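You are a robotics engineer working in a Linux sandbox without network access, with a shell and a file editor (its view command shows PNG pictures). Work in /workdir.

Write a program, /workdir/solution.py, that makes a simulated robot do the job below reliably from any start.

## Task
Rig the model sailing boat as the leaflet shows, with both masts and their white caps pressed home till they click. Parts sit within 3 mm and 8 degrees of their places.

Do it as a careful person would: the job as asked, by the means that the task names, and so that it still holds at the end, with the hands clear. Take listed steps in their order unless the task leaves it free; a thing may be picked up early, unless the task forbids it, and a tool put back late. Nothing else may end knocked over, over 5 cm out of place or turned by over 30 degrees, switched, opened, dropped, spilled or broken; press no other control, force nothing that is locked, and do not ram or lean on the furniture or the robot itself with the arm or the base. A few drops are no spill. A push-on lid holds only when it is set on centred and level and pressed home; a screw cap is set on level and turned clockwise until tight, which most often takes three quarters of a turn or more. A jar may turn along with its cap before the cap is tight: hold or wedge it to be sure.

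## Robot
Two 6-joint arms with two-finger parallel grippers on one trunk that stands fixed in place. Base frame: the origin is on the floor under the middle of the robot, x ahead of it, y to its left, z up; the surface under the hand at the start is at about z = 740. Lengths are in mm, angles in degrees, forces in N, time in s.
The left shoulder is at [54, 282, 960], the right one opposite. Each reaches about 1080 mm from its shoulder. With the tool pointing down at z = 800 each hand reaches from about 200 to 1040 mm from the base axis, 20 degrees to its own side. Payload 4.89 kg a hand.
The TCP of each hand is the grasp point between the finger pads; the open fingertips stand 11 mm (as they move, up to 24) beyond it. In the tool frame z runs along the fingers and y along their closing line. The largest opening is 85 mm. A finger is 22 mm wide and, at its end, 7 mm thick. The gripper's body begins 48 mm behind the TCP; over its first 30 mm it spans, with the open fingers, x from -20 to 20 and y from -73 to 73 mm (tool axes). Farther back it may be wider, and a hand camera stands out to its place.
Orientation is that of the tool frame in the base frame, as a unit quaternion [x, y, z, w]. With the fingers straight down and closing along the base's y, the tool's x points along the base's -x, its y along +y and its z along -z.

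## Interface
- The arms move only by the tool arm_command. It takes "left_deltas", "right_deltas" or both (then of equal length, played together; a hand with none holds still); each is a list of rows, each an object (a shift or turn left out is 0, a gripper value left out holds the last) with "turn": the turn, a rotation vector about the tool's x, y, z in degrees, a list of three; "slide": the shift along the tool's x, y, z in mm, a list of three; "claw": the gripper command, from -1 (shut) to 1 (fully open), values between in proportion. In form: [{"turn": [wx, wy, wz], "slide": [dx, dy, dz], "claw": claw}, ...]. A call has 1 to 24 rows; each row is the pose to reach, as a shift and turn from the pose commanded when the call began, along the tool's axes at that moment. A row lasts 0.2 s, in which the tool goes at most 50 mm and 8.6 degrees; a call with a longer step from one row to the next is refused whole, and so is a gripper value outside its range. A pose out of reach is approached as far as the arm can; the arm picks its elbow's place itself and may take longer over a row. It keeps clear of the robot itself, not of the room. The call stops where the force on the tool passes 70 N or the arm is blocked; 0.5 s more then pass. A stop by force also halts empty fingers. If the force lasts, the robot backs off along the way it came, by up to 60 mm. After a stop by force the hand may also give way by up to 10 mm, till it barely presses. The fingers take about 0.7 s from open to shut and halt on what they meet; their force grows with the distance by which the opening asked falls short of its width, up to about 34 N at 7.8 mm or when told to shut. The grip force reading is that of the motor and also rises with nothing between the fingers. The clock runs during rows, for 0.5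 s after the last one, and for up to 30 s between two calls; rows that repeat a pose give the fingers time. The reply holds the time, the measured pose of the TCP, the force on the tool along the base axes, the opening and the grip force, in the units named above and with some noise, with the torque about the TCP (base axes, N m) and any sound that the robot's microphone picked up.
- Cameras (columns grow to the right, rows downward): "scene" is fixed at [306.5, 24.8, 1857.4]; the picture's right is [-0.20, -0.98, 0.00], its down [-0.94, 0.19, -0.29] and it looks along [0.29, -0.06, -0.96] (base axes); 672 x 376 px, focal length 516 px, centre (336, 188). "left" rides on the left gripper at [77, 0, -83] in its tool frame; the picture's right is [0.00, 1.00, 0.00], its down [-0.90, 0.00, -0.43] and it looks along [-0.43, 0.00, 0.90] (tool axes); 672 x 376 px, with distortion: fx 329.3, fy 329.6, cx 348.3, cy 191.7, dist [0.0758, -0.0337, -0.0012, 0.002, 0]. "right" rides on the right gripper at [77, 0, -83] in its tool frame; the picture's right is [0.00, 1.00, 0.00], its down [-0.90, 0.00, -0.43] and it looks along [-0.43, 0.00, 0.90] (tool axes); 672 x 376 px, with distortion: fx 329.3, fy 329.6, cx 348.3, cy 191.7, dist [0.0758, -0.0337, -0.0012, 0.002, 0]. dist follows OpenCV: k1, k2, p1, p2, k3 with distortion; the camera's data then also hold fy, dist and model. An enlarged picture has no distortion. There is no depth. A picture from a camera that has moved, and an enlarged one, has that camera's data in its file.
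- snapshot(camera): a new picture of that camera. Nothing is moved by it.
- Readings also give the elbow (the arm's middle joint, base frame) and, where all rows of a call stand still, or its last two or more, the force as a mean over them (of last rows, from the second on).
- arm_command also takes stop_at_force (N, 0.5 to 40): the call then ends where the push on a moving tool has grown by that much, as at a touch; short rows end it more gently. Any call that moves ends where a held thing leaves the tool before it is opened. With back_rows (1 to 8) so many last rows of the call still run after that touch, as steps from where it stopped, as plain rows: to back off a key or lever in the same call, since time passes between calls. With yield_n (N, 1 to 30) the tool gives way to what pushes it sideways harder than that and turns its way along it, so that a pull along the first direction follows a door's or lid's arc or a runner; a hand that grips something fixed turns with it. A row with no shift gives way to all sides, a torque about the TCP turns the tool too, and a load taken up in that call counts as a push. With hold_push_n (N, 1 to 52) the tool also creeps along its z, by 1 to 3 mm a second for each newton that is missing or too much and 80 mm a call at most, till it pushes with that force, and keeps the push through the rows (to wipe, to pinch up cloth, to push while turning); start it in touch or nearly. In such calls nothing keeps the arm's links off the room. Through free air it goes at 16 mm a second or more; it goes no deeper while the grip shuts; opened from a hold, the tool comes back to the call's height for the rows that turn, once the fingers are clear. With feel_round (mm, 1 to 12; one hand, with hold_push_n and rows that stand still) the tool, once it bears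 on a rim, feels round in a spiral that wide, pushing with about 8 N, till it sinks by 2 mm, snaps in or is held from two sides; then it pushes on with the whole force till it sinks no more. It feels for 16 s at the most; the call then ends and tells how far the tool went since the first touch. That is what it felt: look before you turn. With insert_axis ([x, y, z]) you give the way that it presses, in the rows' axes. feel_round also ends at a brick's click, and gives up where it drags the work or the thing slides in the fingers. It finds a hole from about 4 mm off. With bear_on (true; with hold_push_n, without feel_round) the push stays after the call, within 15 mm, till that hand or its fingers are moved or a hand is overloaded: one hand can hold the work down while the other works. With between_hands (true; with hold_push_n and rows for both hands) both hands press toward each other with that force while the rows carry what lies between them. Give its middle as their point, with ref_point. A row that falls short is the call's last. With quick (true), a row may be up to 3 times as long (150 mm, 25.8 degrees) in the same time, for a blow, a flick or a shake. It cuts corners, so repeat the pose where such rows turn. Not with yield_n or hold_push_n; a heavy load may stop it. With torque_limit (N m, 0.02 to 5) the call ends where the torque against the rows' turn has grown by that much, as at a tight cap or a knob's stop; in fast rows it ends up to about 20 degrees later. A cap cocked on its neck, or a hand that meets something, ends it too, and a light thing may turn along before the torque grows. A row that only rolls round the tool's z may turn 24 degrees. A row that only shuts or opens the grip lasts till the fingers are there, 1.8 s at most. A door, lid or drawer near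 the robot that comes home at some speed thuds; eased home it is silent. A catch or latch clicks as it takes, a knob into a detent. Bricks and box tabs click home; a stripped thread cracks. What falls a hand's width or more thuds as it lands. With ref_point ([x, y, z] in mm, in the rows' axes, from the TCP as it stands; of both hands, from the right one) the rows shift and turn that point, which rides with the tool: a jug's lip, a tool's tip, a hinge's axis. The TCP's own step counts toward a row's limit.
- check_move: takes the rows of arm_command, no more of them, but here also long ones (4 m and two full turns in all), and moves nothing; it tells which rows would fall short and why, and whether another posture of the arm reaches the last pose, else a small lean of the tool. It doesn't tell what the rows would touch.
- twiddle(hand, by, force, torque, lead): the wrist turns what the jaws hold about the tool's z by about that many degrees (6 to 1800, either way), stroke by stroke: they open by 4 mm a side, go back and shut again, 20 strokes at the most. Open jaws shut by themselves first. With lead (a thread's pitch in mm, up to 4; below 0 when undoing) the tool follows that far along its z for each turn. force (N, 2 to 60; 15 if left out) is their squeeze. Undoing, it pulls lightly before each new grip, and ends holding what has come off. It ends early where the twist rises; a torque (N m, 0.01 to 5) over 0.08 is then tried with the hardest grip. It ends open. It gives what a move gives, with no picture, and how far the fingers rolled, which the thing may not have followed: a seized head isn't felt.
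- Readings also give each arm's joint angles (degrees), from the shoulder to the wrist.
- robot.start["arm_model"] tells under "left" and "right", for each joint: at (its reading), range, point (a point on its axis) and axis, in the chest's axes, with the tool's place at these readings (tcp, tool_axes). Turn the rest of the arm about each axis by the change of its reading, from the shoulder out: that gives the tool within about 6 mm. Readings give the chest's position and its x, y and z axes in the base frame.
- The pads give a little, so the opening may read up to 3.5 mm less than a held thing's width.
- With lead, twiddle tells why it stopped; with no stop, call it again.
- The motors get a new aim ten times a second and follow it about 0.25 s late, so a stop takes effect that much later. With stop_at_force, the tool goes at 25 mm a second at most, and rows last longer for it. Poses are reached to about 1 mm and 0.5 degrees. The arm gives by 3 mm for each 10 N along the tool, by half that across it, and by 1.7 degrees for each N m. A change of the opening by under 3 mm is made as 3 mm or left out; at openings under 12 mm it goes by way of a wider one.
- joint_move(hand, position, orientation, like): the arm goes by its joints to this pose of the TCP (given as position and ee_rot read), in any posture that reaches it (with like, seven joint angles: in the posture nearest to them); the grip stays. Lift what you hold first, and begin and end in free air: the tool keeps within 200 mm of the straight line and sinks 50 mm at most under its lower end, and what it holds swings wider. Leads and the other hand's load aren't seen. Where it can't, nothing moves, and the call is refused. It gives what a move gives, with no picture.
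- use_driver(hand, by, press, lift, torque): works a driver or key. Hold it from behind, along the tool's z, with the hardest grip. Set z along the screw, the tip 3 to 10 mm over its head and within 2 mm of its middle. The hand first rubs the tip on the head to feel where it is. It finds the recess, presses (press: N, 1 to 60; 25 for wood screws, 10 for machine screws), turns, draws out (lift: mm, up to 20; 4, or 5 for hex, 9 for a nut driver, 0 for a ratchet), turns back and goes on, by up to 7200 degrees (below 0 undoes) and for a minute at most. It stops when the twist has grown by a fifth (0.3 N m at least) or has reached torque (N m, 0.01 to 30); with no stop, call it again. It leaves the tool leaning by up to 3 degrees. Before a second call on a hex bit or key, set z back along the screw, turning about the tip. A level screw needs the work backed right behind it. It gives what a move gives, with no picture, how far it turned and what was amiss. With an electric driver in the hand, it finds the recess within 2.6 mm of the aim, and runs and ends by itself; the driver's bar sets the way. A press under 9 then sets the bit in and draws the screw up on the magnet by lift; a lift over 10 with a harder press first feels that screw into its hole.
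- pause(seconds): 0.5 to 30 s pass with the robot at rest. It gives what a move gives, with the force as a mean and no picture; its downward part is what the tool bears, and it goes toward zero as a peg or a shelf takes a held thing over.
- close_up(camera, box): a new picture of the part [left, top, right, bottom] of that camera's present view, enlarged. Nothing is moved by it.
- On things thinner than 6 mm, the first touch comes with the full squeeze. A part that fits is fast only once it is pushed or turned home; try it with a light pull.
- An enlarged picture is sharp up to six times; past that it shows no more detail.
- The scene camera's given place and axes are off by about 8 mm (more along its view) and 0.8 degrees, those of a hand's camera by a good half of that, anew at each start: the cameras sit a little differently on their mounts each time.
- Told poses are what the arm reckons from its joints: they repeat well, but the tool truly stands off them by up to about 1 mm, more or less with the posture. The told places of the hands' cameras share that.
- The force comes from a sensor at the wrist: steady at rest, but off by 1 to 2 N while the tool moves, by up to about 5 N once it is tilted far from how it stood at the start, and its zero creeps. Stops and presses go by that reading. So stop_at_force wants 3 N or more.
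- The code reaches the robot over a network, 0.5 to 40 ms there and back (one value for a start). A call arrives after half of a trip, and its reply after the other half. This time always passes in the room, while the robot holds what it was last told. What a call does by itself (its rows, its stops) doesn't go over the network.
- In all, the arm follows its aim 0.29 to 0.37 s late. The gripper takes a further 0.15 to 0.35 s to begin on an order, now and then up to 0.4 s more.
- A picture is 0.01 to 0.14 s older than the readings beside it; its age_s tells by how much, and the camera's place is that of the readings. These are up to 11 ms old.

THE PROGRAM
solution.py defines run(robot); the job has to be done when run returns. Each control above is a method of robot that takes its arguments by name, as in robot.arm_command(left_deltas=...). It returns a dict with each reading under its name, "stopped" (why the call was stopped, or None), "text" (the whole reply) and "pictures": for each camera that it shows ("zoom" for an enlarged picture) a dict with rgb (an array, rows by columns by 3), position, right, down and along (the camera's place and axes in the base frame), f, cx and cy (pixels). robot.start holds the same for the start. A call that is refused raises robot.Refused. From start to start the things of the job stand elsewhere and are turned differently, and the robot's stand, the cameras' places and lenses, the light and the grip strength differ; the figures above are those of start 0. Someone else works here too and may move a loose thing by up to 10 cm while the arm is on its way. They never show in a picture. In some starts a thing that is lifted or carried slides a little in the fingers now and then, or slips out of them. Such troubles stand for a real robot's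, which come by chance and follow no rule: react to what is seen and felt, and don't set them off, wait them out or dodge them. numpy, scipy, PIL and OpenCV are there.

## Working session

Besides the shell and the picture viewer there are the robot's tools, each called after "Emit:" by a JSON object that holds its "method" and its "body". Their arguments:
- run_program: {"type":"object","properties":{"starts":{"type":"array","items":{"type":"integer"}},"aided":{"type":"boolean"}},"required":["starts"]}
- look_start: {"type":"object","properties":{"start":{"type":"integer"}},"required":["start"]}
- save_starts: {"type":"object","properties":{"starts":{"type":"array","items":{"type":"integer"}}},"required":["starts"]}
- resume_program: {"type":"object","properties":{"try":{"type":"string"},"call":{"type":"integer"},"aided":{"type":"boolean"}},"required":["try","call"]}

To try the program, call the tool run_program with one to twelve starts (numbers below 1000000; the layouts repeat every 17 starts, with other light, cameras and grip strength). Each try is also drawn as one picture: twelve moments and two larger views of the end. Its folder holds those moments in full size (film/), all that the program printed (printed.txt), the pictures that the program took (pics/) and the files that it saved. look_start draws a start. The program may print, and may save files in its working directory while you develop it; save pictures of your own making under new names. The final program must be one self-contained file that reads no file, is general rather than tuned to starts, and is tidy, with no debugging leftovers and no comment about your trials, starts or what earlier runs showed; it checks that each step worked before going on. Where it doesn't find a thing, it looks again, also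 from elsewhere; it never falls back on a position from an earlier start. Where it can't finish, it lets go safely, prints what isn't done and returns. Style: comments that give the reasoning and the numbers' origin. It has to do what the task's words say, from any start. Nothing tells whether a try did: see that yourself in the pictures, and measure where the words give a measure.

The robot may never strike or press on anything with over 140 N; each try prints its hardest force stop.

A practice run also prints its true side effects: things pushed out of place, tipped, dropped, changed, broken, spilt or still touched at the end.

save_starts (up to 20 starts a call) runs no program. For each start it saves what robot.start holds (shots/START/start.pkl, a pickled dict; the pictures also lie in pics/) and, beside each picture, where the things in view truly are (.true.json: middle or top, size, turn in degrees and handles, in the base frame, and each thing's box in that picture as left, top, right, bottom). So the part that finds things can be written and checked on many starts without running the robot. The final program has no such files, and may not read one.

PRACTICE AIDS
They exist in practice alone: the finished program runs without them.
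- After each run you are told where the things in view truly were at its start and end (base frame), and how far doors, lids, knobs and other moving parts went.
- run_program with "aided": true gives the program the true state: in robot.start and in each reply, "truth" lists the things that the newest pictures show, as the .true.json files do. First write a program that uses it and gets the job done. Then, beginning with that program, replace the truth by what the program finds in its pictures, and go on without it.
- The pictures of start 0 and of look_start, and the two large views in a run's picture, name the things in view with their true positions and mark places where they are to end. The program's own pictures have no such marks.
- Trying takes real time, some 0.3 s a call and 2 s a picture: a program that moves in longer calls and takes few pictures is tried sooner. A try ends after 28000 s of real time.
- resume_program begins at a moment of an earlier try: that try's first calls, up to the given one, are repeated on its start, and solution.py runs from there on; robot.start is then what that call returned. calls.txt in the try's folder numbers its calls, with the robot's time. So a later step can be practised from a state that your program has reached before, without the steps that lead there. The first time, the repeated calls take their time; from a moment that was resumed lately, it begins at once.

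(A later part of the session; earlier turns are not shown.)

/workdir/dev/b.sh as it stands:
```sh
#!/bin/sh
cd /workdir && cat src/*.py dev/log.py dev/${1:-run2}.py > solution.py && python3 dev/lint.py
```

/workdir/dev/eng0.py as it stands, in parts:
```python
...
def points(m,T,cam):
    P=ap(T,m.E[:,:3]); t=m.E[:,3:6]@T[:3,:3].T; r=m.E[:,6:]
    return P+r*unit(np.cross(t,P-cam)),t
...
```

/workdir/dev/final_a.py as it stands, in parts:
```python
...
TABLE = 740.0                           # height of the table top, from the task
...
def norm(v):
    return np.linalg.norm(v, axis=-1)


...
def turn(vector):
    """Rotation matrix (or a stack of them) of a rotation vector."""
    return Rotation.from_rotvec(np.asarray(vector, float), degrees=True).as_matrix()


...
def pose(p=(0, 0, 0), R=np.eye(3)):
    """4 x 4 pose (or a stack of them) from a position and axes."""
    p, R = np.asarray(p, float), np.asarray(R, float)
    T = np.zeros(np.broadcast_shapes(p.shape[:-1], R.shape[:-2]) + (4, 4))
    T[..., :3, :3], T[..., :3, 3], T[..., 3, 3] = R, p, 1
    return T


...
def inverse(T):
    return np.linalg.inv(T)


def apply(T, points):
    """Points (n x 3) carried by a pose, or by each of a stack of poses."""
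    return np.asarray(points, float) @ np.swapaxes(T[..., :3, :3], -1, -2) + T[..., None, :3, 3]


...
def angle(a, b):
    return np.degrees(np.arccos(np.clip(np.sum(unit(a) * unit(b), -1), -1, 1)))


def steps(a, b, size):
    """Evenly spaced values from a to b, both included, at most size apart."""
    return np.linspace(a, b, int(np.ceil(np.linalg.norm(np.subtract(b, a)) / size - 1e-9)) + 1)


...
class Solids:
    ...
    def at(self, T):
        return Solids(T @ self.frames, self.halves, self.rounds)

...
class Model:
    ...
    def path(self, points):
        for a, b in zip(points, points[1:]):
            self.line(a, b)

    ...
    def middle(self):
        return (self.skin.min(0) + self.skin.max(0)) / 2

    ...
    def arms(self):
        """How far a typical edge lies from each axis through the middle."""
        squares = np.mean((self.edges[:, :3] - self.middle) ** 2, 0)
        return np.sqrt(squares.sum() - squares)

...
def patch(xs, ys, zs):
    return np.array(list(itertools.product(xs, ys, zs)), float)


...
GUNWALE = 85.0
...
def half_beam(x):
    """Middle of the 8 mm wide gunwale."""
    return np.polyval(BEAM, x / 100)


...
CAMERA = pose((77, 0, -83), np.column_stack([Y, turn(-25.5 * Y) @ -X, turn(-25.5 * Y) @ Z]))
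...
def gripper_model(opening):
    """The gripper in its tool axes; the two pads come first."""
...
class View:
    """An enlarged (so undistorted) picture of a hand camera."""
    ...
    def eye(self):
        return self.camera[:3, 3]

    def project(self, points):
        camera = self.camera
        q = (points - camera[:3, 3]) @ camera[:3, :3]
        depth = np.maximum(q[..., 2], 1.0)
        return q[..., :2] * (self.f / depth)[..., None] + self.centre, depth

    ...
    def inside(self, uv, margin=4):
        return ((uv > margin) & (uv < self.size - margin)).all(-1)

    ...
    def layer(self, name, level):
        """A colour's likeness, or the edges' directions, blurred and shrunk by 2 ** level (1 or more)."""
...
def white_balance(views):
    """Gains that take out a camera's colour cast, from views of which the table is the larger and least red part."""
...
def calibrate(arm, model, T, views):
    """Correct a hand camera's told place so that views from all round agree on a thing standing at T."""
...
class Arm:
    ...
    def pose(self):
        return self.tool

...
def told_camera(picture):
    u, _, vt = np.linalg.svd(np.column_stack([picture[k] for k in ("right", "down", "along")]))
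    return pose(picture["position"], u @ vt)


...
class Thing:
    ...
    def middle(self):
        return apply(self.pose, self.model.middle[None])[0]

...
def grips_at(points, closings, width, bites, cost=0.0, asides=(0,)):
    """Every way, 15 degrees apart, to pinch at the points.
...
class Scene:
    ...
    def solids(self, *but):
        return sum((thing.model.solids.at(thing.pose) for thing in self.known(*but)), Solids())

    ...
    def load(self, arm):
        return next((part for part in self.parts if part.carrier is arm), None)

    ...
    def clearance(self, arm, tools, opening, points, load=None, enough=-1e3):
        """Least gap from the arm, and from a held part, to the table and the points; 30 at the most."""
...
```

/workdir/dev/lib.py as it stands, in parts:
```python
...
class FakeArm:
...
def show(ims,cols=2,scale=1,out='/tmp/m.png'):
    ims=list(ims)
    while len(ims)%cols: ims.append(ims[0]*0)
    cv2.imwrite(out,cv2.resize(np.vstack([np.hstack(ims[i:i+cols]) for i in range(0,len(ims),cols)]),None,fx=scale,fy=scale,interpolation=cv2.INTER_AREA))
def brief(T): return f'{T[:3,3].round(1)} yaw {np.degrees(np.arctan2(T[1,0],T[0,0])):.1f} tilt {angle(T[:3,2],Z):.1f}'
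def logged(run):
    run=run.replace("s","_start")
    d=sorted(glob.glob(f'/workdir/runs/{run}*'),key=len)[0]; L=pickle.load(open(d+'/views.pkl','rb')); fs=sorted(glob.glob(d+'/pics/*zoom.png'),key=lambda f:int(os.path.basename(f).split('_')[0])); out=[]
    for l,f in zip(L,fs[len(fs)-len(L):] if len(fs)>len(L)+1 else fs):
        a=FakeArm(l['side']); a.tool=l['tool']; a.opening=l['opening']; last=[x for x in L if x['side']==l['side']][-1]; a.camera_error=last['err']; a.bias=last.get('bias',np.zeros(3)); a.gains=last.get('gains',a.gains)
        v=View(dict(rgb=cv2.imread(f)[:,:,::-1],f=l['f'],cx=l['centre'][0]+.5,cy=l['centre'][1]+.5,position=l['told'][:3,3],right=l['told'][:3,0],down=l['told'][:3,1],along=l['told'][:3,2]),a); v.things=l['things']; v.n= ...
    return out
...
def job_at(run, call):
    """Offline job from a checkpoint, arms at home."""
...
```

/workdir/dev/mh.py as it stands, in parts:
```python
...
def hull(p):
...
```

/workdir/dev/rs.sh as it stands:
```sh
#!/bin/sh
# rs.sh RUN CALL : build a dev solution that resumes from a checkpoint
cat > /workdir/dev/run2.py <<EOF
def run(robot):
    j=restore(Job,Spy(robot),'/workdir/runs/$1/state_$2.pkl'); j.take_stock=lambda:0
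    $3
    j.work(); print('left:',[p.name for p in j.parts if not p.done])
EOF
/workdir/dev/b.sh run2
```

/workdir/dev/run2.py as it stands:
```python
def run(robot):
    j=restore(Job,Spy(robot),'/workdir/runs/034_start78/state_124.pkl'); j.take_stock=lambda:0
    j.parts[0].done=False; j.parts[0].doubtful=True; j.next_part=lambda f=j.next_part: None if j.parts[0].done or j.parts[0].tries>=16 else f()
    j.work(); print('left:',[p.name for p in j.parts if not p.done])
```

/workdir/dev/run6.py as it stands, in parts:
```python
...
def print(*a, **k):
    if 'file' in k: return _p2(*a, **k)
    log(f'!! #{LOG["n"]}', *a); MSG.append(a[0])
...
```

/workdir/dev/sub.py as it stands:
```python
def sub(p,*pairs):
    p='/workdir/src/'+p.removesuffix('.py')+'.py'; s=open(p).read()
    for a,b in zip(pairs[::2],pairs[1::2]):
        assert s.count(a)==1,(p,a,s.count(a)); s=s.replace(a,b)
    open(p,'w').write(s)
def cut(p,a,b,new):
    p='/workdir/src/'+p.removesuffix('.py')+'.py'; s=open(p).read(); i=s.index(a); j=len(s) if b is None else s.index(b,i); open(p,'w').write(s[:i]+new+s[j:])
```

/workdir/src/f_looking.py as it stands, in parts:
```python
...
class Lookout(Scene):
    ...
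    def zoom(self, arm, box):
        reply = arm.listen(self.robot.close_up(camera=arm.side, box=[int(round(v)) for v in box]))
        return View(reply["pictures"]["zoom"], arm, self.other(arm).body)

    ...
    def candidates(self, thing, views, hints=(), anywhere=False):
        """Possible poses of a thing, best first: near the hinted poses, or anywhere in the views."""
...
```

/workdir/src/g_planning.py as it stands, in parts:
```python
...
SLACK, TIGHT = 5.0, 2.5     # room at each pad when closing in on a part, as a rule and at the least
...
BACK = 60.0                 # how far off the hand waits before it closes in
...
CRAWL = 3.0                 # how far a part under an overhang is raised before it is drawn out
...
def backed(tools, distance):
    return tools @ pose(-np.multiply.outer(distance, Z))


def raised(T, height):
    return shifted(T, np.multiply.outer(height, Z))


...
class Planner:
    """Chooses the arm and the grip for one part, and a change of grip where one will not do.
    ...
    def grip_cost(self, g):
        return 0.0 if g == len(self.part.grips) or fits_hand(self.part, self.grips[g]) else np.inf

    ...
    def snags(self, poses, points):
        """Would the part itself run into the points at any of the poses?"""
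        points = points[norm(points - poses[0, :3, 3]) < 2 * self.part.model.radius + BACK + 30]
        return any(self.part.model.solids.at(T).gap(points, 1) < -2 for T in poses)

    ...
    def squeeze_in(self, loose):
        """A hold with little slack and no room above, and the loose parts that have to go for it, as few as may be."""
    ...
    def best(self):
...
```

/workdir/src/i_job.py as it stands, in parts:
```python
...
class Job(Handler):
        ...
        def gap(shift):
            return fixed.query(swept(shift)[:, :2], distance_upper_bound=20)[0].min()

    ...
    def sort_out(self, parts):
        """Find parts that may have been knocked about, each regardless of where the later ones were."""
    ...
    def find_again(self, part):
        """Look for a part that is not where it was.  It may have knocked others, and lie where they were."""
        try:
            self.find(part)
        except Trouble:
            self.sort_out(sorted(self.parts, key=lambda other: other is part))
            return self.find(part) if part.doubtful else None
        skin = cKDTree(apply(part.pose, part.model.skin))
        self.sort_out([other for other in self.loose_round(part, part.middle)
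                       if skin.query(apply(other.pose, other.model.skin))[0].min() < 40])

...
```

```bash
cd /workdir && sed -n 1,125p src/c_vision.py; sed -n '/^def cap_model/,/^def /p' src/b_models.py
```

```text
# ---------------------------------------------------------------------------- vision

# Hue, saturation and brightness (against the table's) of each material, from shade to glare.
COLOURS = {
    "table": ((55, 170), (0.08, 0.90), (0.3, 3.0)),
    "wood": ((34, 46), (0.25, 1.00), (0.45, 3.0)),
    "pale": ((30, 52), (0.20, 0.70), (1.15, 4.0)),
    "dark": ((8, 30), (0.45, 1.00), (0.1, 0.9)),
    "brown": ((21, 32), (0.55, 1.00), (0.45, 1.4)),
    "white": ((-90, 62), (0.00, 0.40), (1.0, 4.0)),
    "red": ((-15, 14), (0.35, 1.00), (0.7, 4.0)),
    "yellow": ((39, 52), (0.75, 1.00), (1.0, 4.0)),
    "green": ((84, 125), (0.70, 1.00), (0.3, 2.0)),
    "teal": ((132, 165), (0.55, 1.00), (0.4, 3.0)),
    "orange": ((22, 31), (0.88, 1.00), (0.8, 3.0)),
}
TABLE_TINT = np.array([0.87, 1, 0.72])      # red, green and blue of the table, to a camera without a colour cast
UNREAD = 0.04                               # legibility of a face that is out of sight: between print and none
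NOWHERE = np.zeros((0, 3))


def within(values, limits, soft):
    """1 between the limits, falling to 0 at the given distance outside them."""
    return np.clip(np.minimum(values - limits[0], limits[1] - values) / soft + 1, 0, 1)


def sample(image, uv):
    """Bilinear samples at pixel places (a x b x 2); zero outside the picture."""
    return cv2.remap(image, uv.astype(np.float32), None, cv2.INTER_LINEAR)


class View:
    """An enlarged (so undistorted) picture of a hand camera."""

    def __init__(self, picture, arm, other_arm=Solids()):
        self.arm, self.told, self.tool = arm, told_camera(picture), arm.tool
        self.rgb, self.f = np.asarray(picture["rgb"], np.uint8), picture["f"]
        self.centre = np.array([picture["cx"], picture["cy"]]) - 0.5    # to whole pixels' middles
        self.size = np.array(self.rgb.shape[1::-1])
        own = gripper_model(round(arm.opening)).solids[:-2]             # all but the camera itself
        self.gripper = (own.at(arm.tool) + other_arm).grown(1.2)
        self.layers = {}

    @property
    def camera(self):
        return shifted(self.told @ self.arm.camera_error, self.arm.bias)

    @property
    def eye(self):
        return self.camera[:3, 3]

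    def project(self, points):
        camera = self.camera
        q = (points - camera[:3, 3]) @ camera[:3, :3]
        depth = np.maximum(q[..., 2], 1.0)
        return q[..., :2] * (self.f / depth)[..., None] + self.centre, depth

    def rays(self, uv):
        return np.column_stack([(uv - self.centre) / self.f, np.ones(len(uv))]) @ self.camera[:3, :3].T

    def inside(self, uv, margin=4):
        return ((uv > margin) & (uv < self.size - margin)).all(-1)

    def smooth(self):
        """The picture on a square-root scale, so that edges in the shade count like lit ones."""
        if "smooth" not in self.layers:
            self.layers["smooth"] = cv2.GaussianBlur(np.sqrt(self.rgb.astype(np.float32) + 8) * 20, (0, 0), 0.8)
        return self.layers["smooth"]

    def layer(self, name, level):
        """A colour's likeness, or the edges' directions, blurred and shrunk by 2 ** level (1 or more)."""
        if (name, level) not in self.layers:
            if level > 1:
                found = cv2.pyrDown(self.layer(name, level - 1)) * (1.6 if name == "edges" else 1)
            else:
                found = self.edge_field() if name == "edges" else self.likeness(name)
            self.layers[name, level] = found
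        return self.layers[name, level]

    def likeness(self, colour):
        rgb = np.minimum(cv2.pyrDown(self.rgb) * self.arm.gains, 255)
        hue, saturation, value = cv2.split(cv2.cvtColor(rgb.astype(np.float32), cv2.COLOR_RGB2HSV))
        hue[hue > 270] -= 360
        hue[saturation < 0.09] = 40     # the hue of a grey is noise; the light is warm
        table = (hue > 62) & (hue < 170)
        value /= np.percentile(value[table], 70) if table.mean() > 0.05 else np.median(value) + 1
        hues, saturations, values = COLOURS[colour]
        return (within(hue, hues, 5) * within(saturation, saturations, 0.15) * within(value, values, 0.3)).astype(np.float32)

    def edge_field(self):
        """Thin edges as vectors at twice their normal's angle, so that dark-light and light-dark agree."""
        gx, gy = (cv2.Sobel(self.smooth(), -1, *d, scale=1 / 8) for d in ((1, 0), (0, 1)))
        field = np.dstack([(gx * gx - gy * gy).sum(2), 2 * (gx * gy).sum(2)])
        power = norm(field) + 1e-6
        normal = np.arctan2(field[..., 1], field[..., 0]) / 2
        step = np.dstack([np.cos(normal), np.sin(normal)])
        grid = np.indices(self.size, np.float32).T
        crest = (power >= sample(power, grid + step)) & (power > sample(power, grid - step))
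        return cv2.GaussianBlur(cv2.pyrDown(field * (4 * crest / (power + 40))[..., None]).astype(np.float32), (0, 0), 0.6)

    def look_up(self, name, uv, blur):
        level = int(np.clip(round(np.log2(blur)), 1, 4))
        return sample(self.layer(name, level), uv / 2 ** level)

    def snap(self, uv, normals, reach):
        """The edge nearest to each pixel place along its normal: offset (px) and a weight of 0 to 1."""
        s = np.arange(-int(2 * reach) - 3, int(2 * reach) + 4)
        line, aside = uv[:, None] + s[:, None] * normals[:, None], normals[:, None, ::-1] * (1, -1)
        left, middle, right = (sample(self.smooth(), line + k * aside) for k in (-1.2, 0, 1.2))
        profile = (left + middle + right) / 3
        slope, skew = norm(profile[:, 2:] - profile[:, :-2]) / 2, norm(right - left)[:, 2:-2] / 2.4
        before, at, after, s = slope[:, :-2], slope[:, 1:-1], slope[:, 2:], s[2:-2]
        # A crest counts if it is stronger than the grain and runs within 35 degrees of the model's edge.
        weight = ((at >= before) & (at > after) & (at > 2.5) & (skew < 0.7 * at)) * at / (at + 8)
        best = np.arange(len(uv)), np.argmax(weight * np.exp(-0.5 * (s / reach) ** 2), 1)
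        bend = np.minimum(before[best] - 2 * at[best] + after[best], -1e-6)
        return s[best[1]] + np.clip((before[best] - after[best]) / (2 * bend), -0.5, 0.5), weight[best]


def white_balance(views):
    """Gains that take out a camera's colour cast, from views of which the table is the larger and least red part."""
    pixels = np.vstack([view.rgb[::8, ::8].reshape(-1, 3) for view in views]) + 1.0
    tints = pixels / pixels[:, 1:2]
def cap_model():
    """Origin in the middle of the open underside; the top is a blunt cone."""
    m = Model(1.5, (Z, X))
    m.rod(0 * Z, 14 * Z, 9)
    m.rod(12 * Z, 18.4 * Z, 4.3, outline=False)
    m.circle(0.2 * Z, 8.9)
    m.circle(0 * Z, 3.3)
    shoulder, top = np.array([8.9, 0, 14.2]), np.array([4.3, 0, 18.4])
    cone = unit(np.cross(Y, top - shoulder))
    for R in round_about(Z, 8):
        m.trace([R @ shoulder], R @ Y, sides=(R @ X, R @ cone))
        m.trace([R @ top], R @ Y, sides=(Z, R @ cone))
        m.trace(steps(shoulder, top, 1.5)[1:-1] @ R.T, R @ (top - shoulder), sides=R @ turn([4 * Z, -4 * Z]) @ cone)
    m.paint("white", np.vstack([patch((-5, 0, 5), (-5, 0, 5), (4, 11)), patch((-2, 0, 2), (-2, 0, 2), [17])]))
    return m


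def board_model():
```

```bash
cd /workdir/dev && cat > off.py <<'EOF'
from lib import *
def pic(f):
    d=json.load(open(f[:-4]+'.json')); d['rgb']=cv2.imread(f)[:,:,::-1].copy(); return d
def zooms(run): return sorted(glob.glob(f'/workdir/runs/{run}/pics/*zoom.png'),key=lambda f:int(os.path.basename(f).split('_')[0]))
EOF
cat > t.py <<'EOF'
from off import *
fs=zooms('043_start101'); print(len(fs)); P=np.array([806.4,21,757]); ims=[]
for k,f in enumerate(fs[:20]+fs[230:300]):
    d=json.load(open(f[:-4]+'.json')); q=(P-d['position'])@told_camera(d)[:3,:3]; uv=q[:2]/q[2]*d['f']+(d['cx'],d['cy'])
    if q[2]>0 and 5<uv[0]<667 and 5<uv[1]<371:
        im=cv2.imread(f); M=np.float32([[3,0,150-3*uv[0]],[0,3,110-3*uv[1]]]); im=cv2.warpAffine(im,M,(300,220),flags=cv2.INTER_CUBIC)
        cv2.putText(im,f'{fs.index(f)}',(3,15),0,.5,(255,255,255),1); ims.append(im)
print(len(ims)); show(ims[:12],4)
EOF
python3 t.py; sed -n '/^def rate/,/^def calibrate/p' ../src/c_vision.py
```

```text
3593
10
def rate(model, poses, masks, blur):
    """How well each of many poses agrees with the masked views, blurred by so many millimetres."""
    sums, counts = np.zeros((2, len(poses))), np.zeros((2, len(poses)))
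    middles = apply(poses, model.middle[None])[:, 0]
    edges, facing = model.sketch
    for view, mask in masks.items():
        uv, depth = view.project(middles)
        near = view.inside(uv, -0.7 * model.radius * view.f / depth[:, None]) & (depth > 30)
        if not near.any():
            continue
        T, pixels = poses[near], blur * view.f / np.median(depth[near])
        for colour, probes in model.probes.items():
            uv, depth = view.project(apply(T, probes))
            reach, worth = np.moveaxis(sample(mask, uv / 4), -1, 0)
            ok = reach > depth - 14
            sums[0, near] += (ok * worth * view.look_up(colour, uv, pixels)).sum(1)
            counts[0, near] += ok.sum(1)
        way = np.einsum("ni,nij->nj", view.eye - middles[near], T[:, :3, :3])
        points, tangents = outline(edges, T, view.eye)
        uv, depth = view.project(points)
        dx, dy = np.moveaxis(unit(view.project(points + 0.5 * tangents)[0] - uv), -1, 0)
        ok = (sample(mask, uv / 4)[..., 0] > depth - 14) & facing[np.argmax(way @ COMPASS.T, 1)]
        field = view.look_up("edges", uv, pixels)
        sums[1, near] += (ok * np.clip(field[..., 0] * (dy * dy - dx * dx) - field[..., 1] * 2 * dx * dy, -0.2, 0.8)).sum(1)
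        counts[1, near] += ok.sum(1)
    # A pose of which little is in sight earns little, and one that sinks into the table is marked down.
    means = sums / (counts + [[0.3 * sum(map(len, model.probes.values()))], [0.2 * len(edges)]])
    return means[0] + 2 * means[1] - 0.03 * np.maximum(TABLE - 15 * (len(masks) == 1) - 2 - apply(poses, model.marks)[..., 2].min(1), 0)


def clutter(view, points):
    """Quarter-size picture of how far off the given surface points, or the fingers, end the view."""
    reach = np.full(view.size[::-1] // 4 + 1, 5e3, np.float32)
    uv, depth = view.project(points)
    ok = view.inside(uv, 0)
    if ok.any():
        np.minimum.at(reach, tuple(np.round(uv[ok] / 4).astype(int).T[::-1]), depth[ok])
        gap = int(np.clip(2 * view.f / np.median(depth[ok]), 2, 16)) | 1
        reach = cv2.morphologyEx(reach, cv2.MORPH_OPEN, np.ones((gap, gap), np.uint8))     # closes the gaps
    for corners in view.gripper[:12].corners():
        cv2.fillConvexPoly(reach, cv2.convexHull((view.project(corners)[0] / 4).astype(np.int32)), 0.0)
    return reach


def masks_for(views, fixed=NOWHERE, loose=NOWHERE):
    """For each view: how far it reaches, and what a colour counts for where a known thing explains it."""
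    masks = {}
    for view in views:
        taken = clutter(view, loose)
        worth = np.where(cv2.erode(taken, np.ones((2, 2), np.uint8)) < 5e3, 0.4, 1).astype(np.float32)
        masks[view] = np.dstack([np.minimum(taken, clutter(view, fixed)), worth])
    return masks


def distinct(model, poses, scores, count, apart):
    """Indices of the best poses, leaving out those that put the model about where a better one does."""
    order, kept = np.argsort(-scores)[:3000], []
    marks = apply(poses[order], model.marks)
    while len(order) and len(kept) < count:
        kept.append(order[0])
        far = norm(marks - marks[0]).mean(1) > apart
        order, marks = order[far], marks[far]
    return kept


def search(model, seeds, masks, start=6.0, keep=40, free=(1, 1, 1, 1, 1, 1)):
    """Improve rough poses by random trial at ever less blur; free scales the shifts and turns tried."""
    scores = np.concatenate([rate(model, part, masks, start) for part in np.array_split(seeds, len(seeds) // 2000 + 1)])
    poses = seeds[distinct(model, seeds, scores, keep, start)]
    for stage, blur in enumerate(np.geomspace(start, 1.2, 14)):
        twists = RANDOM.normal(size=(len(poses), 40, 6)) * RANDOM.random((len(poses), 40, 1)) * free * 1.3 * blur
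        twists[..., 3:] *= np.degrees(1 / model.arms)
        twists[:, 0] = 0
        nudges = pose(twists[..., :3], turn(twists[..., 3:].reshape(-1, 3)).reshape(-1, 40, 3, 3))
        trials = poses[:, None] @ pose(model.middle) @ nudges @ pose(-model.middle)
        scores = rate(model, trials.reshape(-1, 4, 4), masks, blur).reshape(-1, 40)
        best = trials[np.arange(len(poses)), scores.argmax(1)]
        poses = best[distinct(model, best, scores.max(1), max(5, int(keep * 0.9 ** stage)), blur)]
    return poses


def guesses(model, masks, count, allowed):
    """Random poses, resting or leaning, that put the model's main colour on a pixel of that colour.

    allowed tells which places at table height are worth a look.
    """
    colour, probes = next(iter(model.probes.items()))
    eyes, rays, weights = [], [], []
    for view, mask in masks.items():
        likeness = view.layer(colour, 2)
        rows, columns = np.nonzero(likeness > 0.3)
        rays.append(view.rays(4.0 * np.column_stack([columns, rows])))
        eyes.append(np.tile(view.eye, (len(rows), 1)))
        weights.append((likeness[rows, columns] * mask[rows, columns, 1]) ** 2 / view.f ** 2 * (view.eye[2] - TABLE) ** 2)
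    eyes, rays, weights = np.vstack(eyes), np.vstack(rays), np.concatenate(weights)
    weights *= allowed(eyes + rays * ((TABLE + 5 - eyes[:, 2]) / np.minimum(rays[:, 2], -0.01))[:, None])
    if not weights.any():
        return np.zeros((0, 4, 4))
    chosen = RANDOM.choice(len(weights), count, p=weights / weights.sum())
    ups = RANDOM.choice(model.ups, count) * RANDOM.choice([1, 1, -1], (count, 1))
    ups += RANDOM.normal(size=(count, 3)) * RANDOM.choice([0.02, 0.4], (count, 1))
    R = turn(RANDOM.uniform(0, 360, (count, 1)) * Z) @ turn(swing(unit(ups), Z))
    probe = np.einsum("nij,nj->ni", R, RANDOM.choice(probes, count))
    # Most things lie on the table or on a plate; a dropped one may be up on the hull.
    floor = TABLE + RANDOM.choice([0, 0, 0, 8, 18, 100], count) * RANDOM.uniform(0.4, 1, count)
    height = floor - (R[:, 2] @ model.marks.T).min(1) + probe[:, 2]
    along = (height - eyes[chosen, 2]) / rays[chosen, 2]
    return pose(eyes[chosen] + along[:, None] * rays[chosen] - probe, R)


def calibrate(arm, model, T, views):
```

View /tmp/m.png

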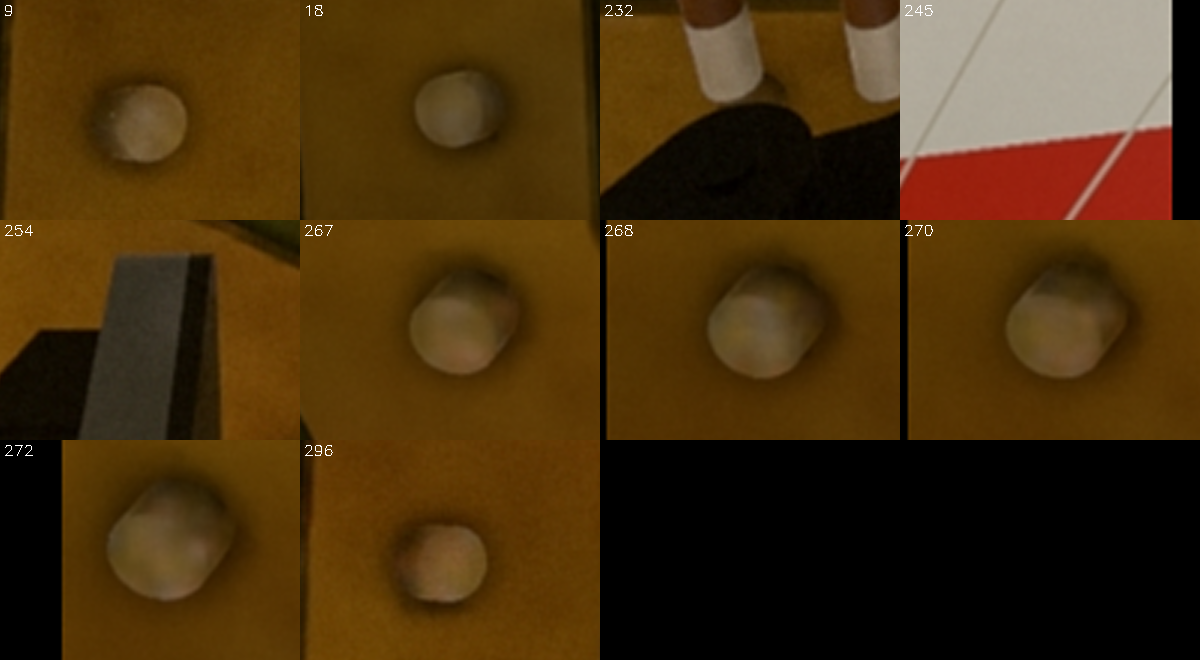

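```bash
cd /workdir/dev && cat >> off.py <<'EOF'
import io, contextlib
def setup(run, like, tag):
    L=[l for l in open(f'/workdir/runs/{like.replace("s","_start")}/log.txt') if l.startswith('== '+tag)][-1]
    with contextlib.redirect_stdout(io.StringIO()): j=job_at(like,int(L.split('call ')[1].split()[0]))
    fs=zooms(run); arms={s:FakeArm(s) for s in('left','right')}
    def view(k,side):
        d=pic(fs[k]); a=arms[side]; a.tool=told_camera(d)@inverse(CAMERA); a.opening=85; v=View(d,a); v.n=k; return v
    def survey(k): return [view(k+i,'left' if i<10 else 'right') for i in range(20)]
    V=survey(0)
    for s,a in arms.items(): a.gains=white_balance([v for v in V if v.arm is a])
    for s,k in(('right',20),('left',25)): calibrate(arms[s],j.hull.model,j.hull.pose,[view(k+i,s) for i in range(5)])
    pos=np.array([json.load(open(f[:-4]+'.json'))['position'] for f in fs])
    starts=[k for k in range(len(fs)-19) if norm(pos[k]-pos[0])<6 and norm(pos[k+1]-pos[0])<6 and norm(pos[k+19]-pos[19])<6]
    return j,view,survey,starts
EOF
cat > t.py <<'EOF'
from off import *
j,view,survey,starts=setup('043_start101','037s84',"mainsail's cap"); print(len(starts),starts[:8])
P=np.array([[806.4,21,765]])
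for k in starts[:3]+starts[-1:]:
    for v in survey(k):
        uv=v.project(P)[0]
        if v.inside(uv,10)[0]:
            rgb=np.minimum(cv2.pyrDown(v.rgb)*v.arm.gains,255).astype(np.float32); hsv=cv2.cvtColor(rgb,cv2.COLOR_RGB2HSV); t=(hsv[...,0]>62)&(hsv[...,0]<170)
            x,y=(uv[0]/2).round().astype(int); ref=np.percentile(hsv[...,2][t],70)
            print(v.n,v.arm.gains,hsv[y-1:y+2,x-1:x+2].mean((0,1))/(1,1,ref),'round',cv2.GaussianBlur(hsv,(0,0),14)[y,x]/(1,1,ref),t.mean().round(2),v.layer('white',1)[y,x])
EOF
python3 t.py 2>&1 | tail -20; grep -n '"white"' ../src/*.py | cut -c1-150
```

```text
99 [0, 52, 84, 287, 311, 338, 366, 407]
9 [1.   1.02 1.1 ] [37.99  0.62  2.  ] round [38.48  0.92  1.55] 0.04 0.0
18 [1.02 1.   1.09] [34.7   0.51  1.62] round [38.47  0.91  1.25] 0.05 0.38161594
61 [1.   1.02 1.1 ] [37.95  0.59  1.92] round [38.59  0.92  1.54] 0.04 0.0
70 [1.02 1.   1.09] [36.23  0.56  1.55] round [38.78  0.9   1.26] 0.04 0.0
93 [1.   1.02 1.1 ] [37.64  0.62  1.92] round [38.09  0.92  1.56] 0.04 0.0
102 [1.02 1.   1.09] [36.82  0.53  1.59] round [38.63  0.9   1.26] 0.05 0.14114541
3552 [1.   1.02 1.1 ] [36.4   0.57  1.53] round [37.05  0.92  1.3 ] 0.03 0.0
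3561 [1.02 1.   1.09] [35.53  0.63  1.6 ] round [36.97  0.9   1.3 ] 0.06 0.0
../src/b_models.py:324:    m.paint("white", np.vstack([patch((-5, 0, 5), (-5, 0, 5), (4, 11)), patch((-2, 0, 2), (-2, 0, 2), [17])]))
../src/b_models.py:362:    m.paint("white", patch((-2, 2), (134, 139, 144), [0]))
../src/b_models.py:422:            m.paint("white", patch([x], [0], (z - 5, z + 5)))
../src/c_vision.py:12:    "white": ((-90, 62), (0.00, 0.40), (1.0, 4.0)),
```

```bash
cd /workdir/dev && cat > t.py <<'EOF'
from off import *
j,view,survey,starts=setup('043_start101','037s84',"mainsail's cap"); cap=j.parts[-1]; true=cap.middle.copy(); T0=cap.pose; cap.offset=None
LOGF=open('/dev/null','w')
import lib; lib.LOGF=LOGF
def rank(V,hints=()):
    f=j.candidates(cap,V,hints,anywhere=True); d=[norm(apply(x.pose,[cap.model.middle])[0]-true) for x in f]
    return [(i,round(f[i].support,2),round(angle(f[i].pose[:3,2],Z))) for i,x in enumerate(d) if x<10][:2], [round(x.support,2) for x in f[:2]]
for k in starts[3:40:4]: print(k,*rank(survey(k)))
for ks in ((267,268),(270,272)):
    for side in ('left','right'): print(ks,side,*rank([view(k,side) for k in ks],[T0]))
EOF
python3 t.py 2>&1 | tail -20
cat > e.py <<'EOF'
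from sub import *
sub('c_vision', '''        table = (hue > 62) & (hue < 170)
''', '''        if colour == "white":           # in the shade it takes on the colour of the 60 mm round it
            window = int(30 * self.f / max(self.eye[2] - TABLE, 100)) | 1
            saturation -= np.clip(cv2.blur(saturation, (window, window)) - 0.65, 0, saturation)
        table = (hue > 62) & (hue < 170)
''')
EOF
python3 e.py; echo; python3 t.py 2>&1 | tail -20
```

```text
287 [] [np.float64(0.51), np.float64(0.43)]
407 [] [np.float64(0.42), np.float64(0.34)]
547 [] [np.float64(0.52), np.float64(0.51)]
699 [] [np.float64(0.52), np.float64(0.51)]
821 [] [np.float64(0.51)]
962 [] [np.float64(0.48), np.float64(0.4)]
1105 [] [np.float64(0.4), np.float64(0.41)]
1235 [] [np.float64(0.51), np.float64(0.51)]
1383 [] [np.float64(0.5), np.float64(0.51)]
1516 [] [np.float64(0.39), np.float64(0.37)]
(267, 268) left [(3, np.float64(0.65), 0)] [np.float64(0.64), np.float64(0.56)]
(267, 268) right [(0, np.float64(0.78), 38), (1, np.float64(0.9), 0)] [np.float64(0.78), np.float64(0.9)]
(270, 272) left [(0, np.float64(0.77), 39), (5, np.float64(0.55), 0)] [np.float64(0.77), np.float64(0.77)]
(270, 272) right [(0, np.float64(0.88), 0), (1, np.float64(0.76), 44)] [np.float64(0.88), np.float64(0.76)]

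287 [(0, np.float64(0.7), 0), (1, np.float64(0.57), 30)] [np.float64(0.7), np.float64(0.57)]
407 [(0, np.float64(0.6), 31), (1, np.float64(0.53), 47)] [np.float64(0.6), np.float64(0.53)]
547 [(0, np.float64(0.66), 21), (1, np.float64(0.45), 136)] [np.float64(0.66), np.float64(0.45)]
699 [(0, np.float64(0.65), 25), (1, np.float64(0.6), 22)] [np.float64(0.65), np.float64(0.6)]
821 [(0, np.float64(0.56), 17), (1, np.float64(0.45), 162)] [np.float64(0.56), np.float64(0.45)]
962 [(0, np.float64(0.69), 0), (1, np.float64(0.57), 29)] [np.float64(0.69), np.float64(0.57)]
1105 [(0, np.float64(0.72), 0), (1, np.float64(0.67), 20)] [np.float64(0.72), np.float64(0.67)]
1235 [(0, np.float64(0.64), 27), (1, np.float64(0.62), 18)] [np.float64(0.64), np.float64(0.62)]
1383 [(0, np.float64(0.62), 29), (1, np.float64(0.56), 22)] [np.float64(0.62), np.float64(0.56)]
1516 [(0, np.float64(0.68), 24), (1, np.float64(0.62), 17)] [np.float64(0.68), np.float64(0.62)]
(267, 268) left [(0, np.float64(0.84), 0), (1, np.float64(0.84), 21)] [np.float64(0.84), np.float64(0.84)]
(267, 268) right [(0, np.float64(0.79), 36), (1, np.float64(0.9), 0)] [np.float64(0.79), np.float64(0.9)]
(270, 272) left [(0, np.float64(0.77), 40), (1, np.float64(0.77), 40)] [np.float64(0.77), np.float64(0.77)]
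(270, 272) right [(0, np.float64(0.88), 0), (1, np.float64(0.71), 43)] [np.float64(0.88), np.float64(0.71)]
```

```bash
cd /workdir/dev && cat > e.py <<'EOF'
from sub import *
sub('i_job', '''        except Trouble:
            self.sort_out(sorted(''', '''        except Trouble:
            part.tries += 1         # searching the whole table is slow, so it counts double
            self.sort_out(sorted(''')
EOF
python3 e.py; cd ..; grep "^== \|^!!\|DROP" runs/039_start24/log.txt | head -12 | cut -c1-100; dev/rs.sh 039_start24 308 "j.parts[0].tries=8; j.next_part=lambda f=j.next_part: None if j.parts[0].done or j.parts[0].tries>=16 else f()"
```

```text
== stock bias [-1.16  0.59 -0.23] gains [1.   1.02 1.05] [1.   1.   1.09] call 76 t=177
!! #83 advance: the name board slipped out of the fingers
== recovered call 91 t=208
DROP name board #113 [ 638.36 -144.79  922.23] 0.0
!! #113 advance: drop
== recovered call 121 t=266
!! #299 advance: the name board was not found
== recovered call 308 t=614
!! #317 advance: no way was found to grip the name board
== recovered call 326 t=662
!! #330 advance: no way was found to grip the name board
== recovered call 339 t=694
lint [] 2675
```

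Emit:
{"method": "resume_program", "body": {"try": "039_start24", "call": 308}}

```text
start 24: the program ran to its end; ended at 1116 s after 257 calls; force stops 0; side effects: none; picture: runs/044_start24/film.png
truly, at the start (base frame, mm): model boat hull middle [657.0, -71.0, 790.0], turned -93.0 degrees; hiking pole middle [836.0, 353.0, 763.0], turned -88.0 degrees; hiking pole middle [816.0, 318.0, 763.0], turned -90.0 degrees; hiking pole middle [816.0, 286.0, 763.0], turned -90.0 degrees; hiking pole middle [816.0, 254.0, 763.0], turned -90.0 degrees; hiking pole middle [816.0, 222.0, 763.0], turned -90.0 degrees; hiking pole middle [816.0, 190.0, 763.0], turned -90.0 degrees; thwart middle [865.0, 101.0, 761.0], turned -90.0 degrees; thwart middle [865.0, 45.0, 761.0], turned -90.0 degrees; thwart middle [865.0, -11.0, 761.0], turned -90.0 degrees; water keg middle [780.0, -26.0, 758.0], turned -51.0 degrees; water keg middle [879.0, -350.0, 758.0], turned -87.0 degrees; name board middle [865.0, -215.0, 764.0], turned -90.0 degrees; steering oar middle [620.0, -434.0, 782.0], turned -90.0 degrees; mainsail middle [871.0, -524.0, 776.0], turned 49.0 degrees; foresail middle [679.0, -437.0, 761.0], turned 10.0 degrees
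truly, at the end (base frame, mm): model boat hull middle [657.0, -71.0, 790.0], turned -93.0 degrees; hiking pole middle [836.0, 353.0, 763.0], turned -88.0 degrees; hiking pole middle [816.0, 318.0, 763.0], turned -90.0 degrees; hiking pole middle [816.0, 286.0, 763.0], turned -90.0 degrees; hiking pole middle [816.0, 254.0, 763.0], turned -90.0 degrees; hiking pole middle [816.0, 222.0, 763.0], turned -90.0 degrees; hiking pole middle [816.0, 190.0, 763.0], turned -90.0 degrees; thwart middle [865.0, 101.0, 761.0], turned -90.0 degrees; thwart middle [865.0, 45.0, 761.0], turned -90.0 degrees; thwart middle [865.0, -11.0, 761.0], turned -90.0 degrees; water keg middle [780.0, -26.0, 758.0], turned -51.0 degrees; water keg middle [879.0, -350.0, 758.0], turned -87.0 degrees; name board middle [673.0, -126.0, 814.0], turned -91.0 degrees; steering oar middle [620.0, -434.0, 782.0], turned -90.0 degrees; mainsail middle [871.0, -524.0, 776.0], turned 49.0 degrees; foresail middle [679.0, -437.0, 761.0], turned 10.0 degrees
advance: no way was found to grip the name board
advance: no way was found to grip the name board
advance: no way was found to grip the name board
advance: no way was found to grip the name board
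advance: no way was found to grip the name board
advance: no way was found to grip the name board
advance: no way was found to grip the name board
advance: no way was found to grip the name board
left: ['name board', 'aft keg', 'forward keg', 'orange thwart', 'green thwart', 'yellow thwart', 'pole 1', 'pole 2', 'pole 3', 'pole 4', 'pole 5', 'pole 6', 'steering oar', 'mainsail', 'foresail', "mainsail's cap", "foresail's cap"]
```

```bash
cd /workdir && grep "cand\|^==" runs/044_start24/log.txt | head -8 | cut -c1-130; sed -n '/The slot is so close/,/What is round/p' src/e_scene.py; sed -n '/^def grips_at/,/^class /p' src/e_scene.py; sed -n '/^def board_model/,/^def /p' src/b_models.py; cd dev; cat > t.py <<'EOF'
from off import *
fs=zooms('044_start24'); L=pickle.load(open('/workdir/runs/044_start24/views.pkl','rb')); fs=fs[len(fs)-len(L):]
show([cv2.imread(f) for f in fs[:2]],2,0.8)
EOF
python3 t.py
```

```text
  cand name board v0-1  []  0.4s
  cand name board v0-1 any [0.73 0.73 0.65] [ 674.3 -119.6  816.4] yaw 89.1 tilt 66.9 2.1s
  cand name board v2-3  [0.94 0.6  0.64] [ 672.6 -126.3  813.8] yaw 89.1 tilt 55.4 0.4s
== recovered call 326 t=656
  cand name board v7-8  [0.94] [ 672.9 -126.2  813.8] yaw -90.9 tilt 124.6 0.4s
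== recovered call 338 t=691
  cand name board v12-31 any [0.76 0.77 0.77] [ 859.9 -214.6  761.3] yaw 90.0 tilt 21.4 4.3s
  cand name board v32-33  [0.62 0.62 0.56] [ 858.8 -221.   764. ] yaw 90.0 tilt 0.0 1.2s
    # The slot is so close under the hull's side that the hand must lean outward by 6 degrees and hold
    # the board by its end, where the finger passes between two pins.  The board drops the last 2 mm.
    # Leaning by 10 it goes in less deep, but the hand may then slant toward the bow, which adds reach.
    # The other grips are for a board that has dropped, and lies flat or leans on something.
    grips = [*grips_at(patch((-49, 49), [0], [14]), (Y, -Y), 6, (2.5,)),
             *grips_at(patch((0, -42, 42), [0], [0]), (Z, -Z), 32, (2,), 3),
             *grips_at([12 * Z, *patch((0, -44, 44), [0], [-12])], (Y, -Y), 6, (3,), 15)]
    landings = [pose((0, 0.4, drop - 16), turn(lean * X)) @ pose(16 * Z) for lean, drop in ((6, 2), (10, 4.5))]
    parts = [Part("name board", board_model(), hull, spot(0, SLOT_Y, SLOT_FLOOR + 16), 7, patch((-55, 55), [0], [-16]), grips,
                  half_turns, [spot(*BOARD_REST, PLATE_TOP + 16, -90)], landings, 16 * Z, slotted=True)]

    # What is round and lies on its side is stood up by a slanting hand, with the pads' corners.
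def grips_at(points, closings, width, bites, cost=0.0, asides=(0,)):
    """Every way, 15 degrees apart, to pinch at the points.

    bite is how far the fingertips go past the point, aside how far it lies off the pads' middle line.
    """
    for point, closing, bite, aside, around in itertools.product(points, closings, bites, asides, range(0, 360, 15)):
        z = turn(around * closing) @ axes_along(closing)[:, 0]
        R = np.column_stack([np.cross(closing, z), closing, z])
        yield Grip(pose(point + R @ (aside, 0, bite - fingertip(width)), R), np.array(point, float), width,
                   cost + 0.3 * (max(bites) - bite))


class Part(Thing):
def board_model():
    """The name is printed on both faces, in their upper half."""
    m = Model(2.5, (Z, Y, -Y))
    m.box((0, 0, 0), (110, 6, 32))
    m.lettering = np.array([patch(steps(-43, 43, 1), [3], [z]) for z in range(2, 8)])
    m.paint("pale", patch(steps(-50, 50, 12), [0], (-2, 15)))
    return m


def thwart_model(colour):
```

View /tmp/m.png

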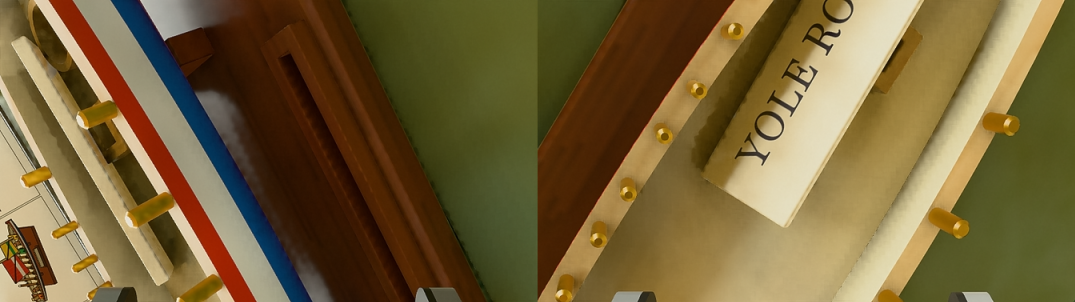

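```bash
cd /workdir/dev && cat > t.py <<'EOF'
from off import *
with contextlib.redirect_stdout(io.StringIO()): j=job_at('044s24',326)
b=j.parts[0]; print(brief(inverse(j.hull.pose)@b.pose), half_beam(55), GUNWALE); print(apply(inverse(j.hull.pose)@b.pose,patch((-55,55),[0],(-16,16))))
P=Planner(j,b); rows={}
for a,g in zip(*np.nonzero(np.isfinite(P.picks))):
    gr=P.grips[g]; tool=b.pose@gr.tool; op=gr.width+2*TIGHT
    c=j.clearance(j.arms[a],tool[None],op,P.points)
    way=backed(raised(tool,CRAWL),steps(10,BACK,5))@inverse(gr.tool)
    key=(tuple(gr.point),gr.width); r=(round(c,1),round(angle(tool[:3,2],-Z)),P.grip_cost(g),P.snags(way,P.points))
    rows[key]=max(rows.get(key,(-99,)),r)
for k,v in rows.items(): print(np.array(k[0]),k[1],*v)
print(P.pinned)
EOF
python3 t.py 2>&1 | tail -20
```

```text
[55.2 13.5 73.5] yaw 2.3 tilt 124.7 42.316525876666915 85.0
[[  0.7   -1.82  82.29]
 [ -0.25  24.48  64.09]
 [110.61   2.52  82.85]
 [109.66  28.82  64.64]]
[-49.   0.  14.] 6 -9.0 55 0.0 False
[49.  0. 14.] 6 -8.7 57 0.0 False
[0. 0. 0.] 32 -3.1 35 0.0 True
[-42.   0.   0.] 32 -3.2 44 0.0 True
[42.  0.  0.] 32 -3.2 45 0.0 True
[ 0.  0. 12.] 6 -9.2 57 0.0 False
[  0.   0. -12.] 6 -3.8 60 0.0 False
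[-44.   0. -12.] 6 -3.3 55 0.0 False
[ 44.   0. -12.] 6 -2.9 57 0.0 False
False
```

```bash
cd /workdir/dev && cat > e.py <<'EOF'
from sub import *
sub('e_scene', '''    # The other grips are for a board that has dropped, and lies flat or leans on something.
''', '''    # The other grips are for a board that has dropped, and lies flat or leans on something; friction
    # holds it also where the pads meet its long edges 18 degrees askew.
''', '''             *grips_at([12 * Z, *patch((0, -44, 44), [0], [-12])], (Y, -Y), 6, (3,), 15)]
''', '''             *grips_at([12 * Z, *patch((0, -44, 44), [0], [-12])], (Y, -Y), 6, (3,), 15),
             *grips_at(patch((-1, -30, 30), [0], [0]), turn(np.outer((18, -18, 162, -162), X)) @ Z, 32, (5,), 20)]
''')
EOF
python3 e.py; cat >> t.py <<'EOF'
t=time.time(); h,w=P.squeeze_in([]); print(h and (h.arm.side,h.grip.point,angle((b.pose@h.grip.tool)[:3,2],-Z)),time.time()-t)
try: print(P.best())
except Trouble as e: print(repr(e))
EOF
python3 t.py 2>&1 | tail -9 | cut -c1-200
```

```text
[  0.   0. -12.] 6 -3.8 60 0.0 False
[-44.   0. -12.] 6 -3.3 55 0.0 False
[ 44.   0. -12.] 6 -2.9 57 0.0 False
[-1.  0.  0.] 32 -3.3 47 0.0 True
[-30.   0.   0.] 32 -3.2 17 0.0 False
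[30.  0.  0.] 32 -3.1 64 0.0 True
False
None 6.105393648147583
HemmedIn('no way was found to grip the name board')
```

```bash
cd /workdir/dev && cat > t.py <<'EOF'
from off import *
with contextlib.redirect_stdout(io.StringIO()): j=job_at('044s24',326)
b=j.parts[0]; P=Planner(j,b); H=inverse(j.hull.pose)
for g,gr in enumerate(P.grips):
    tool=b.pose@gr.tool
    if gr.cost==20 and angle(tool[:3,2],-Z)<18 and tool[1,0]>0:
        for op in (37,33):
            S=gripper_model(op).solids.at(tool); near=P.points[norm(P.points-tool[:3,3])<150]
            gaps=np.array([S.gap(p[None],5) for p in near]); i=gaps.argmin(); bad=apply(H,near[gaps<-0.8])
            print(gr.point,op,gaps[i].round(1),apply(H,near[i:i+1])[0],len(bad),bad.min(0,initial=999),bad.max(0,initial=-999))
sk=j.hull.model.skin; s=sk[(abs(sk[:,0]-20)<2.6)&(sk[:,1]>0)&(sk[:,2]>55)]; print(s[np.argsort(s[:,2])][::2,1:].round().tolist())
EOF
python3 t.py 2>&1 | tail -9 | cut -c1-700
```

```text
[-1.  0.  0.] 37 -3.4 [50.5  42.73 72.  ] 47 [45.34 37.85 67.67] [62.2  46.42 96.1 ]
[-1.  0.  0.] 33 -3.1 [50.5  42.73 80.67] 35 [45.34 37.85 72.  ] [62.   46.42 96.1 ]
[-30.   0.   0.] 37 -3.2 [22.2  46.57 87.75] 43 [19.2  40.56 67.67] [30.8  48.21 96.  ]
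[-30.   0.   0.] 33 -3.5 [20.2  46.57 96.  ] 50 [19.2  40.56 67.67] [30.8  46.57 97.  ]
[30.  0.  0.] 37 -3.3 [81.23 35.55 67.67] 43 [73.9  33.94 63.33] [93.98 43.39 85.  ]
[30.  0.  0.] 33 -3.3 [82.17 42.89 76.33] 54 [73.9  33.94 67.67] [93.98 43.39 85.  ]
[[41.0, 59.0], [48.0, 59.0], [31.0, 63.0], [12.0, 63.0], [21.0, 63.0], [45.0, 63.0], [17.0, 63.0], [48.0, 63.0], [41.0, 68.0], [48.0, 72.0], [41.0, 76.0], [48.0, 81.0], [47.0, 85.0], [45.0, 85.0], [43.0, 85.0], [45.0, 85.0], [45.0, 85.0], [46.0, 85.0], [45.0, 88.0], [43.0, 88.0], [47.0, 90.0], [43.0, 90.0], [47.0, 90.0], [43.0, 93.0], [45.0, 93.0], [47.0, 96.0], [43.0, 96.0], [45.0, 96.0], [46.0, 96.0], [45.0, 97.0]]
```

```bash
cd /workdir/dev && cat > e.py <<'EOF'
from sub import *
sub('e_scene', '''    # holds it also where the pads meet its long edges 18 degrees askew.
''', '''    # holds it also where the pads meet its long edges askew, at two corners of its section.
''', '''             *grips_at(patch((-1, -30, 30), [0], [0]), turn(np.outer((18, -18, 162, -162), X)) @ Z, 32, (5,), 20)]
''', '''             *grips_at(patch((-30, 30), [0], [0]), turn(np.outer((18, -18, 162, -162), X)) @ Z, 32, (5,), 20),
             *grips_at(patch((-46, 46), [0], [0]), turn(np.outer((35, -35, 145, -145), X)) @ Z, 30, (9,), 25)]
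''')
EOF
python3 e.py; sed -i 's/gr.cost==20/gr.cost==25/; s/(37,33)/(35,)/; $d' t.py; cat >> t.py <<'EOF'
t=time.time(); h,w=P.squeeze_in([]); print(h and (h.arm.side,h.grip.point,angle((b.pose@h.grip.tool)[:3,2],-Z)),time.time()-t)
try: print(P.best())
except Trouble as e: print(repr(e))
EOF
python3 t.py 2>&1 | tail -9 | cut -c1-200
```

```text
[-46.   0.   0.] 35 -1.2 [11.38 41.61 76.33] 8 [ 6.51 41.61 72.  ] [11.38 41.77 85.  ]
[-46.   0.   0.] 35 -1.2 [11.38 41.61 76.33] 10 [ 6.51 41.61 72.  ] [11.38 41.77 85.  ]
[-46.   0.   0.] 35 -1.6 [16.17 41.35 85.  ] 11 [ 6.51 41.35 72.  ] [16.17 41.77 85.  ]
[46.  0.  0.] 35 -3.0 [101.2   36.37  85.  ] 43 [ 88.92 -10.82  67.  ] [109.68  41.25  85.  ]
[46.  0.  0.] 35 -3.0 [101.2   36.37  85.  ] 45 [92.82 -7.2  67.  ] [109.68  41.25  85.  ]
[46.  0.  0.] 35 -3.0 [101.2   36.37  85.  ] 40 [ 92.82 -14.4   67.  ] [113.58  41.25  85.  ]
None 7.741753101348877
HemmedIn('no way was found to grip the name board')
```

```bash
cd /workdir/dev && cat > e.py <<'EOF'
from sub import *
sub('e_scene', '@ Z, 32, (5,), 20),', '@ Z, 32, (5,), 40),', '@ Z, 30, (9,), 25)]', '@ Z, 30, (9,), 50, (0,))]', ', 50, (0,))]', ', 50)]',
 'turn(np.outer((35, -35, 145, -145), X)) @ Z, 30,', 'turn(np.outer((38, -38, 142, -142), X)) @ Z, 29,')
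EOF
python3 e.py; sed -i 's/gr.cost==25/gr.cost==50/; s/(35,)/(34,)/' t.py; python3 t.py 2>&1 | tail -9 | cut -c1-200
```

```text
[-46.   0.   0.] 34 -0.7 [ 1.75 -7.15 63.  ] 0 [999. 999. 999.] [-999. -999. -999.]
[-46.   0.   0.] 34 -0.6 [11.38 41.61 76.33] 0 [999. 999. 999.] [-999. -999. -999.]
[-46.   0.   0.] 34 -1.3 [16.37 -7.15 63.  ] 1 [16.37 -7.15 63.  ] [16.37 -7.15 63.  ]
[46.  0.  0.] 34 -3.3 [93.98 41.25 85.  ] 51 [ 88.92 -14.12  63.  ] [109.    41.25  85.  ]
[46.  0.  0.] 34 -2.7 [105.1   35.75  85.  ] 55 [ 92.82 -14.12  67.  ] [109.68  41.25  85.  ]
[46.  0.  0.] 34 -3.1 [109.    35.14  85.  ] 51 [ 92.82 -14.12  63.  ] [112.9   41.25  85.  ]
('left', array([-46.,   0.,   0.]), np.float64(15.512297317361924)) 7.790471076965332
HemmedIn('no way was found to grip the name board')
```

```bash
cd /workdir && dev/rs.sh 039_start24 308 "j.parts[0].tries=8; j.next_part=lambda f=j.next_part: None if j.parts[0].done or j.parts[0].tries>=16 else f()"
```

```text
lint [] 2678
```

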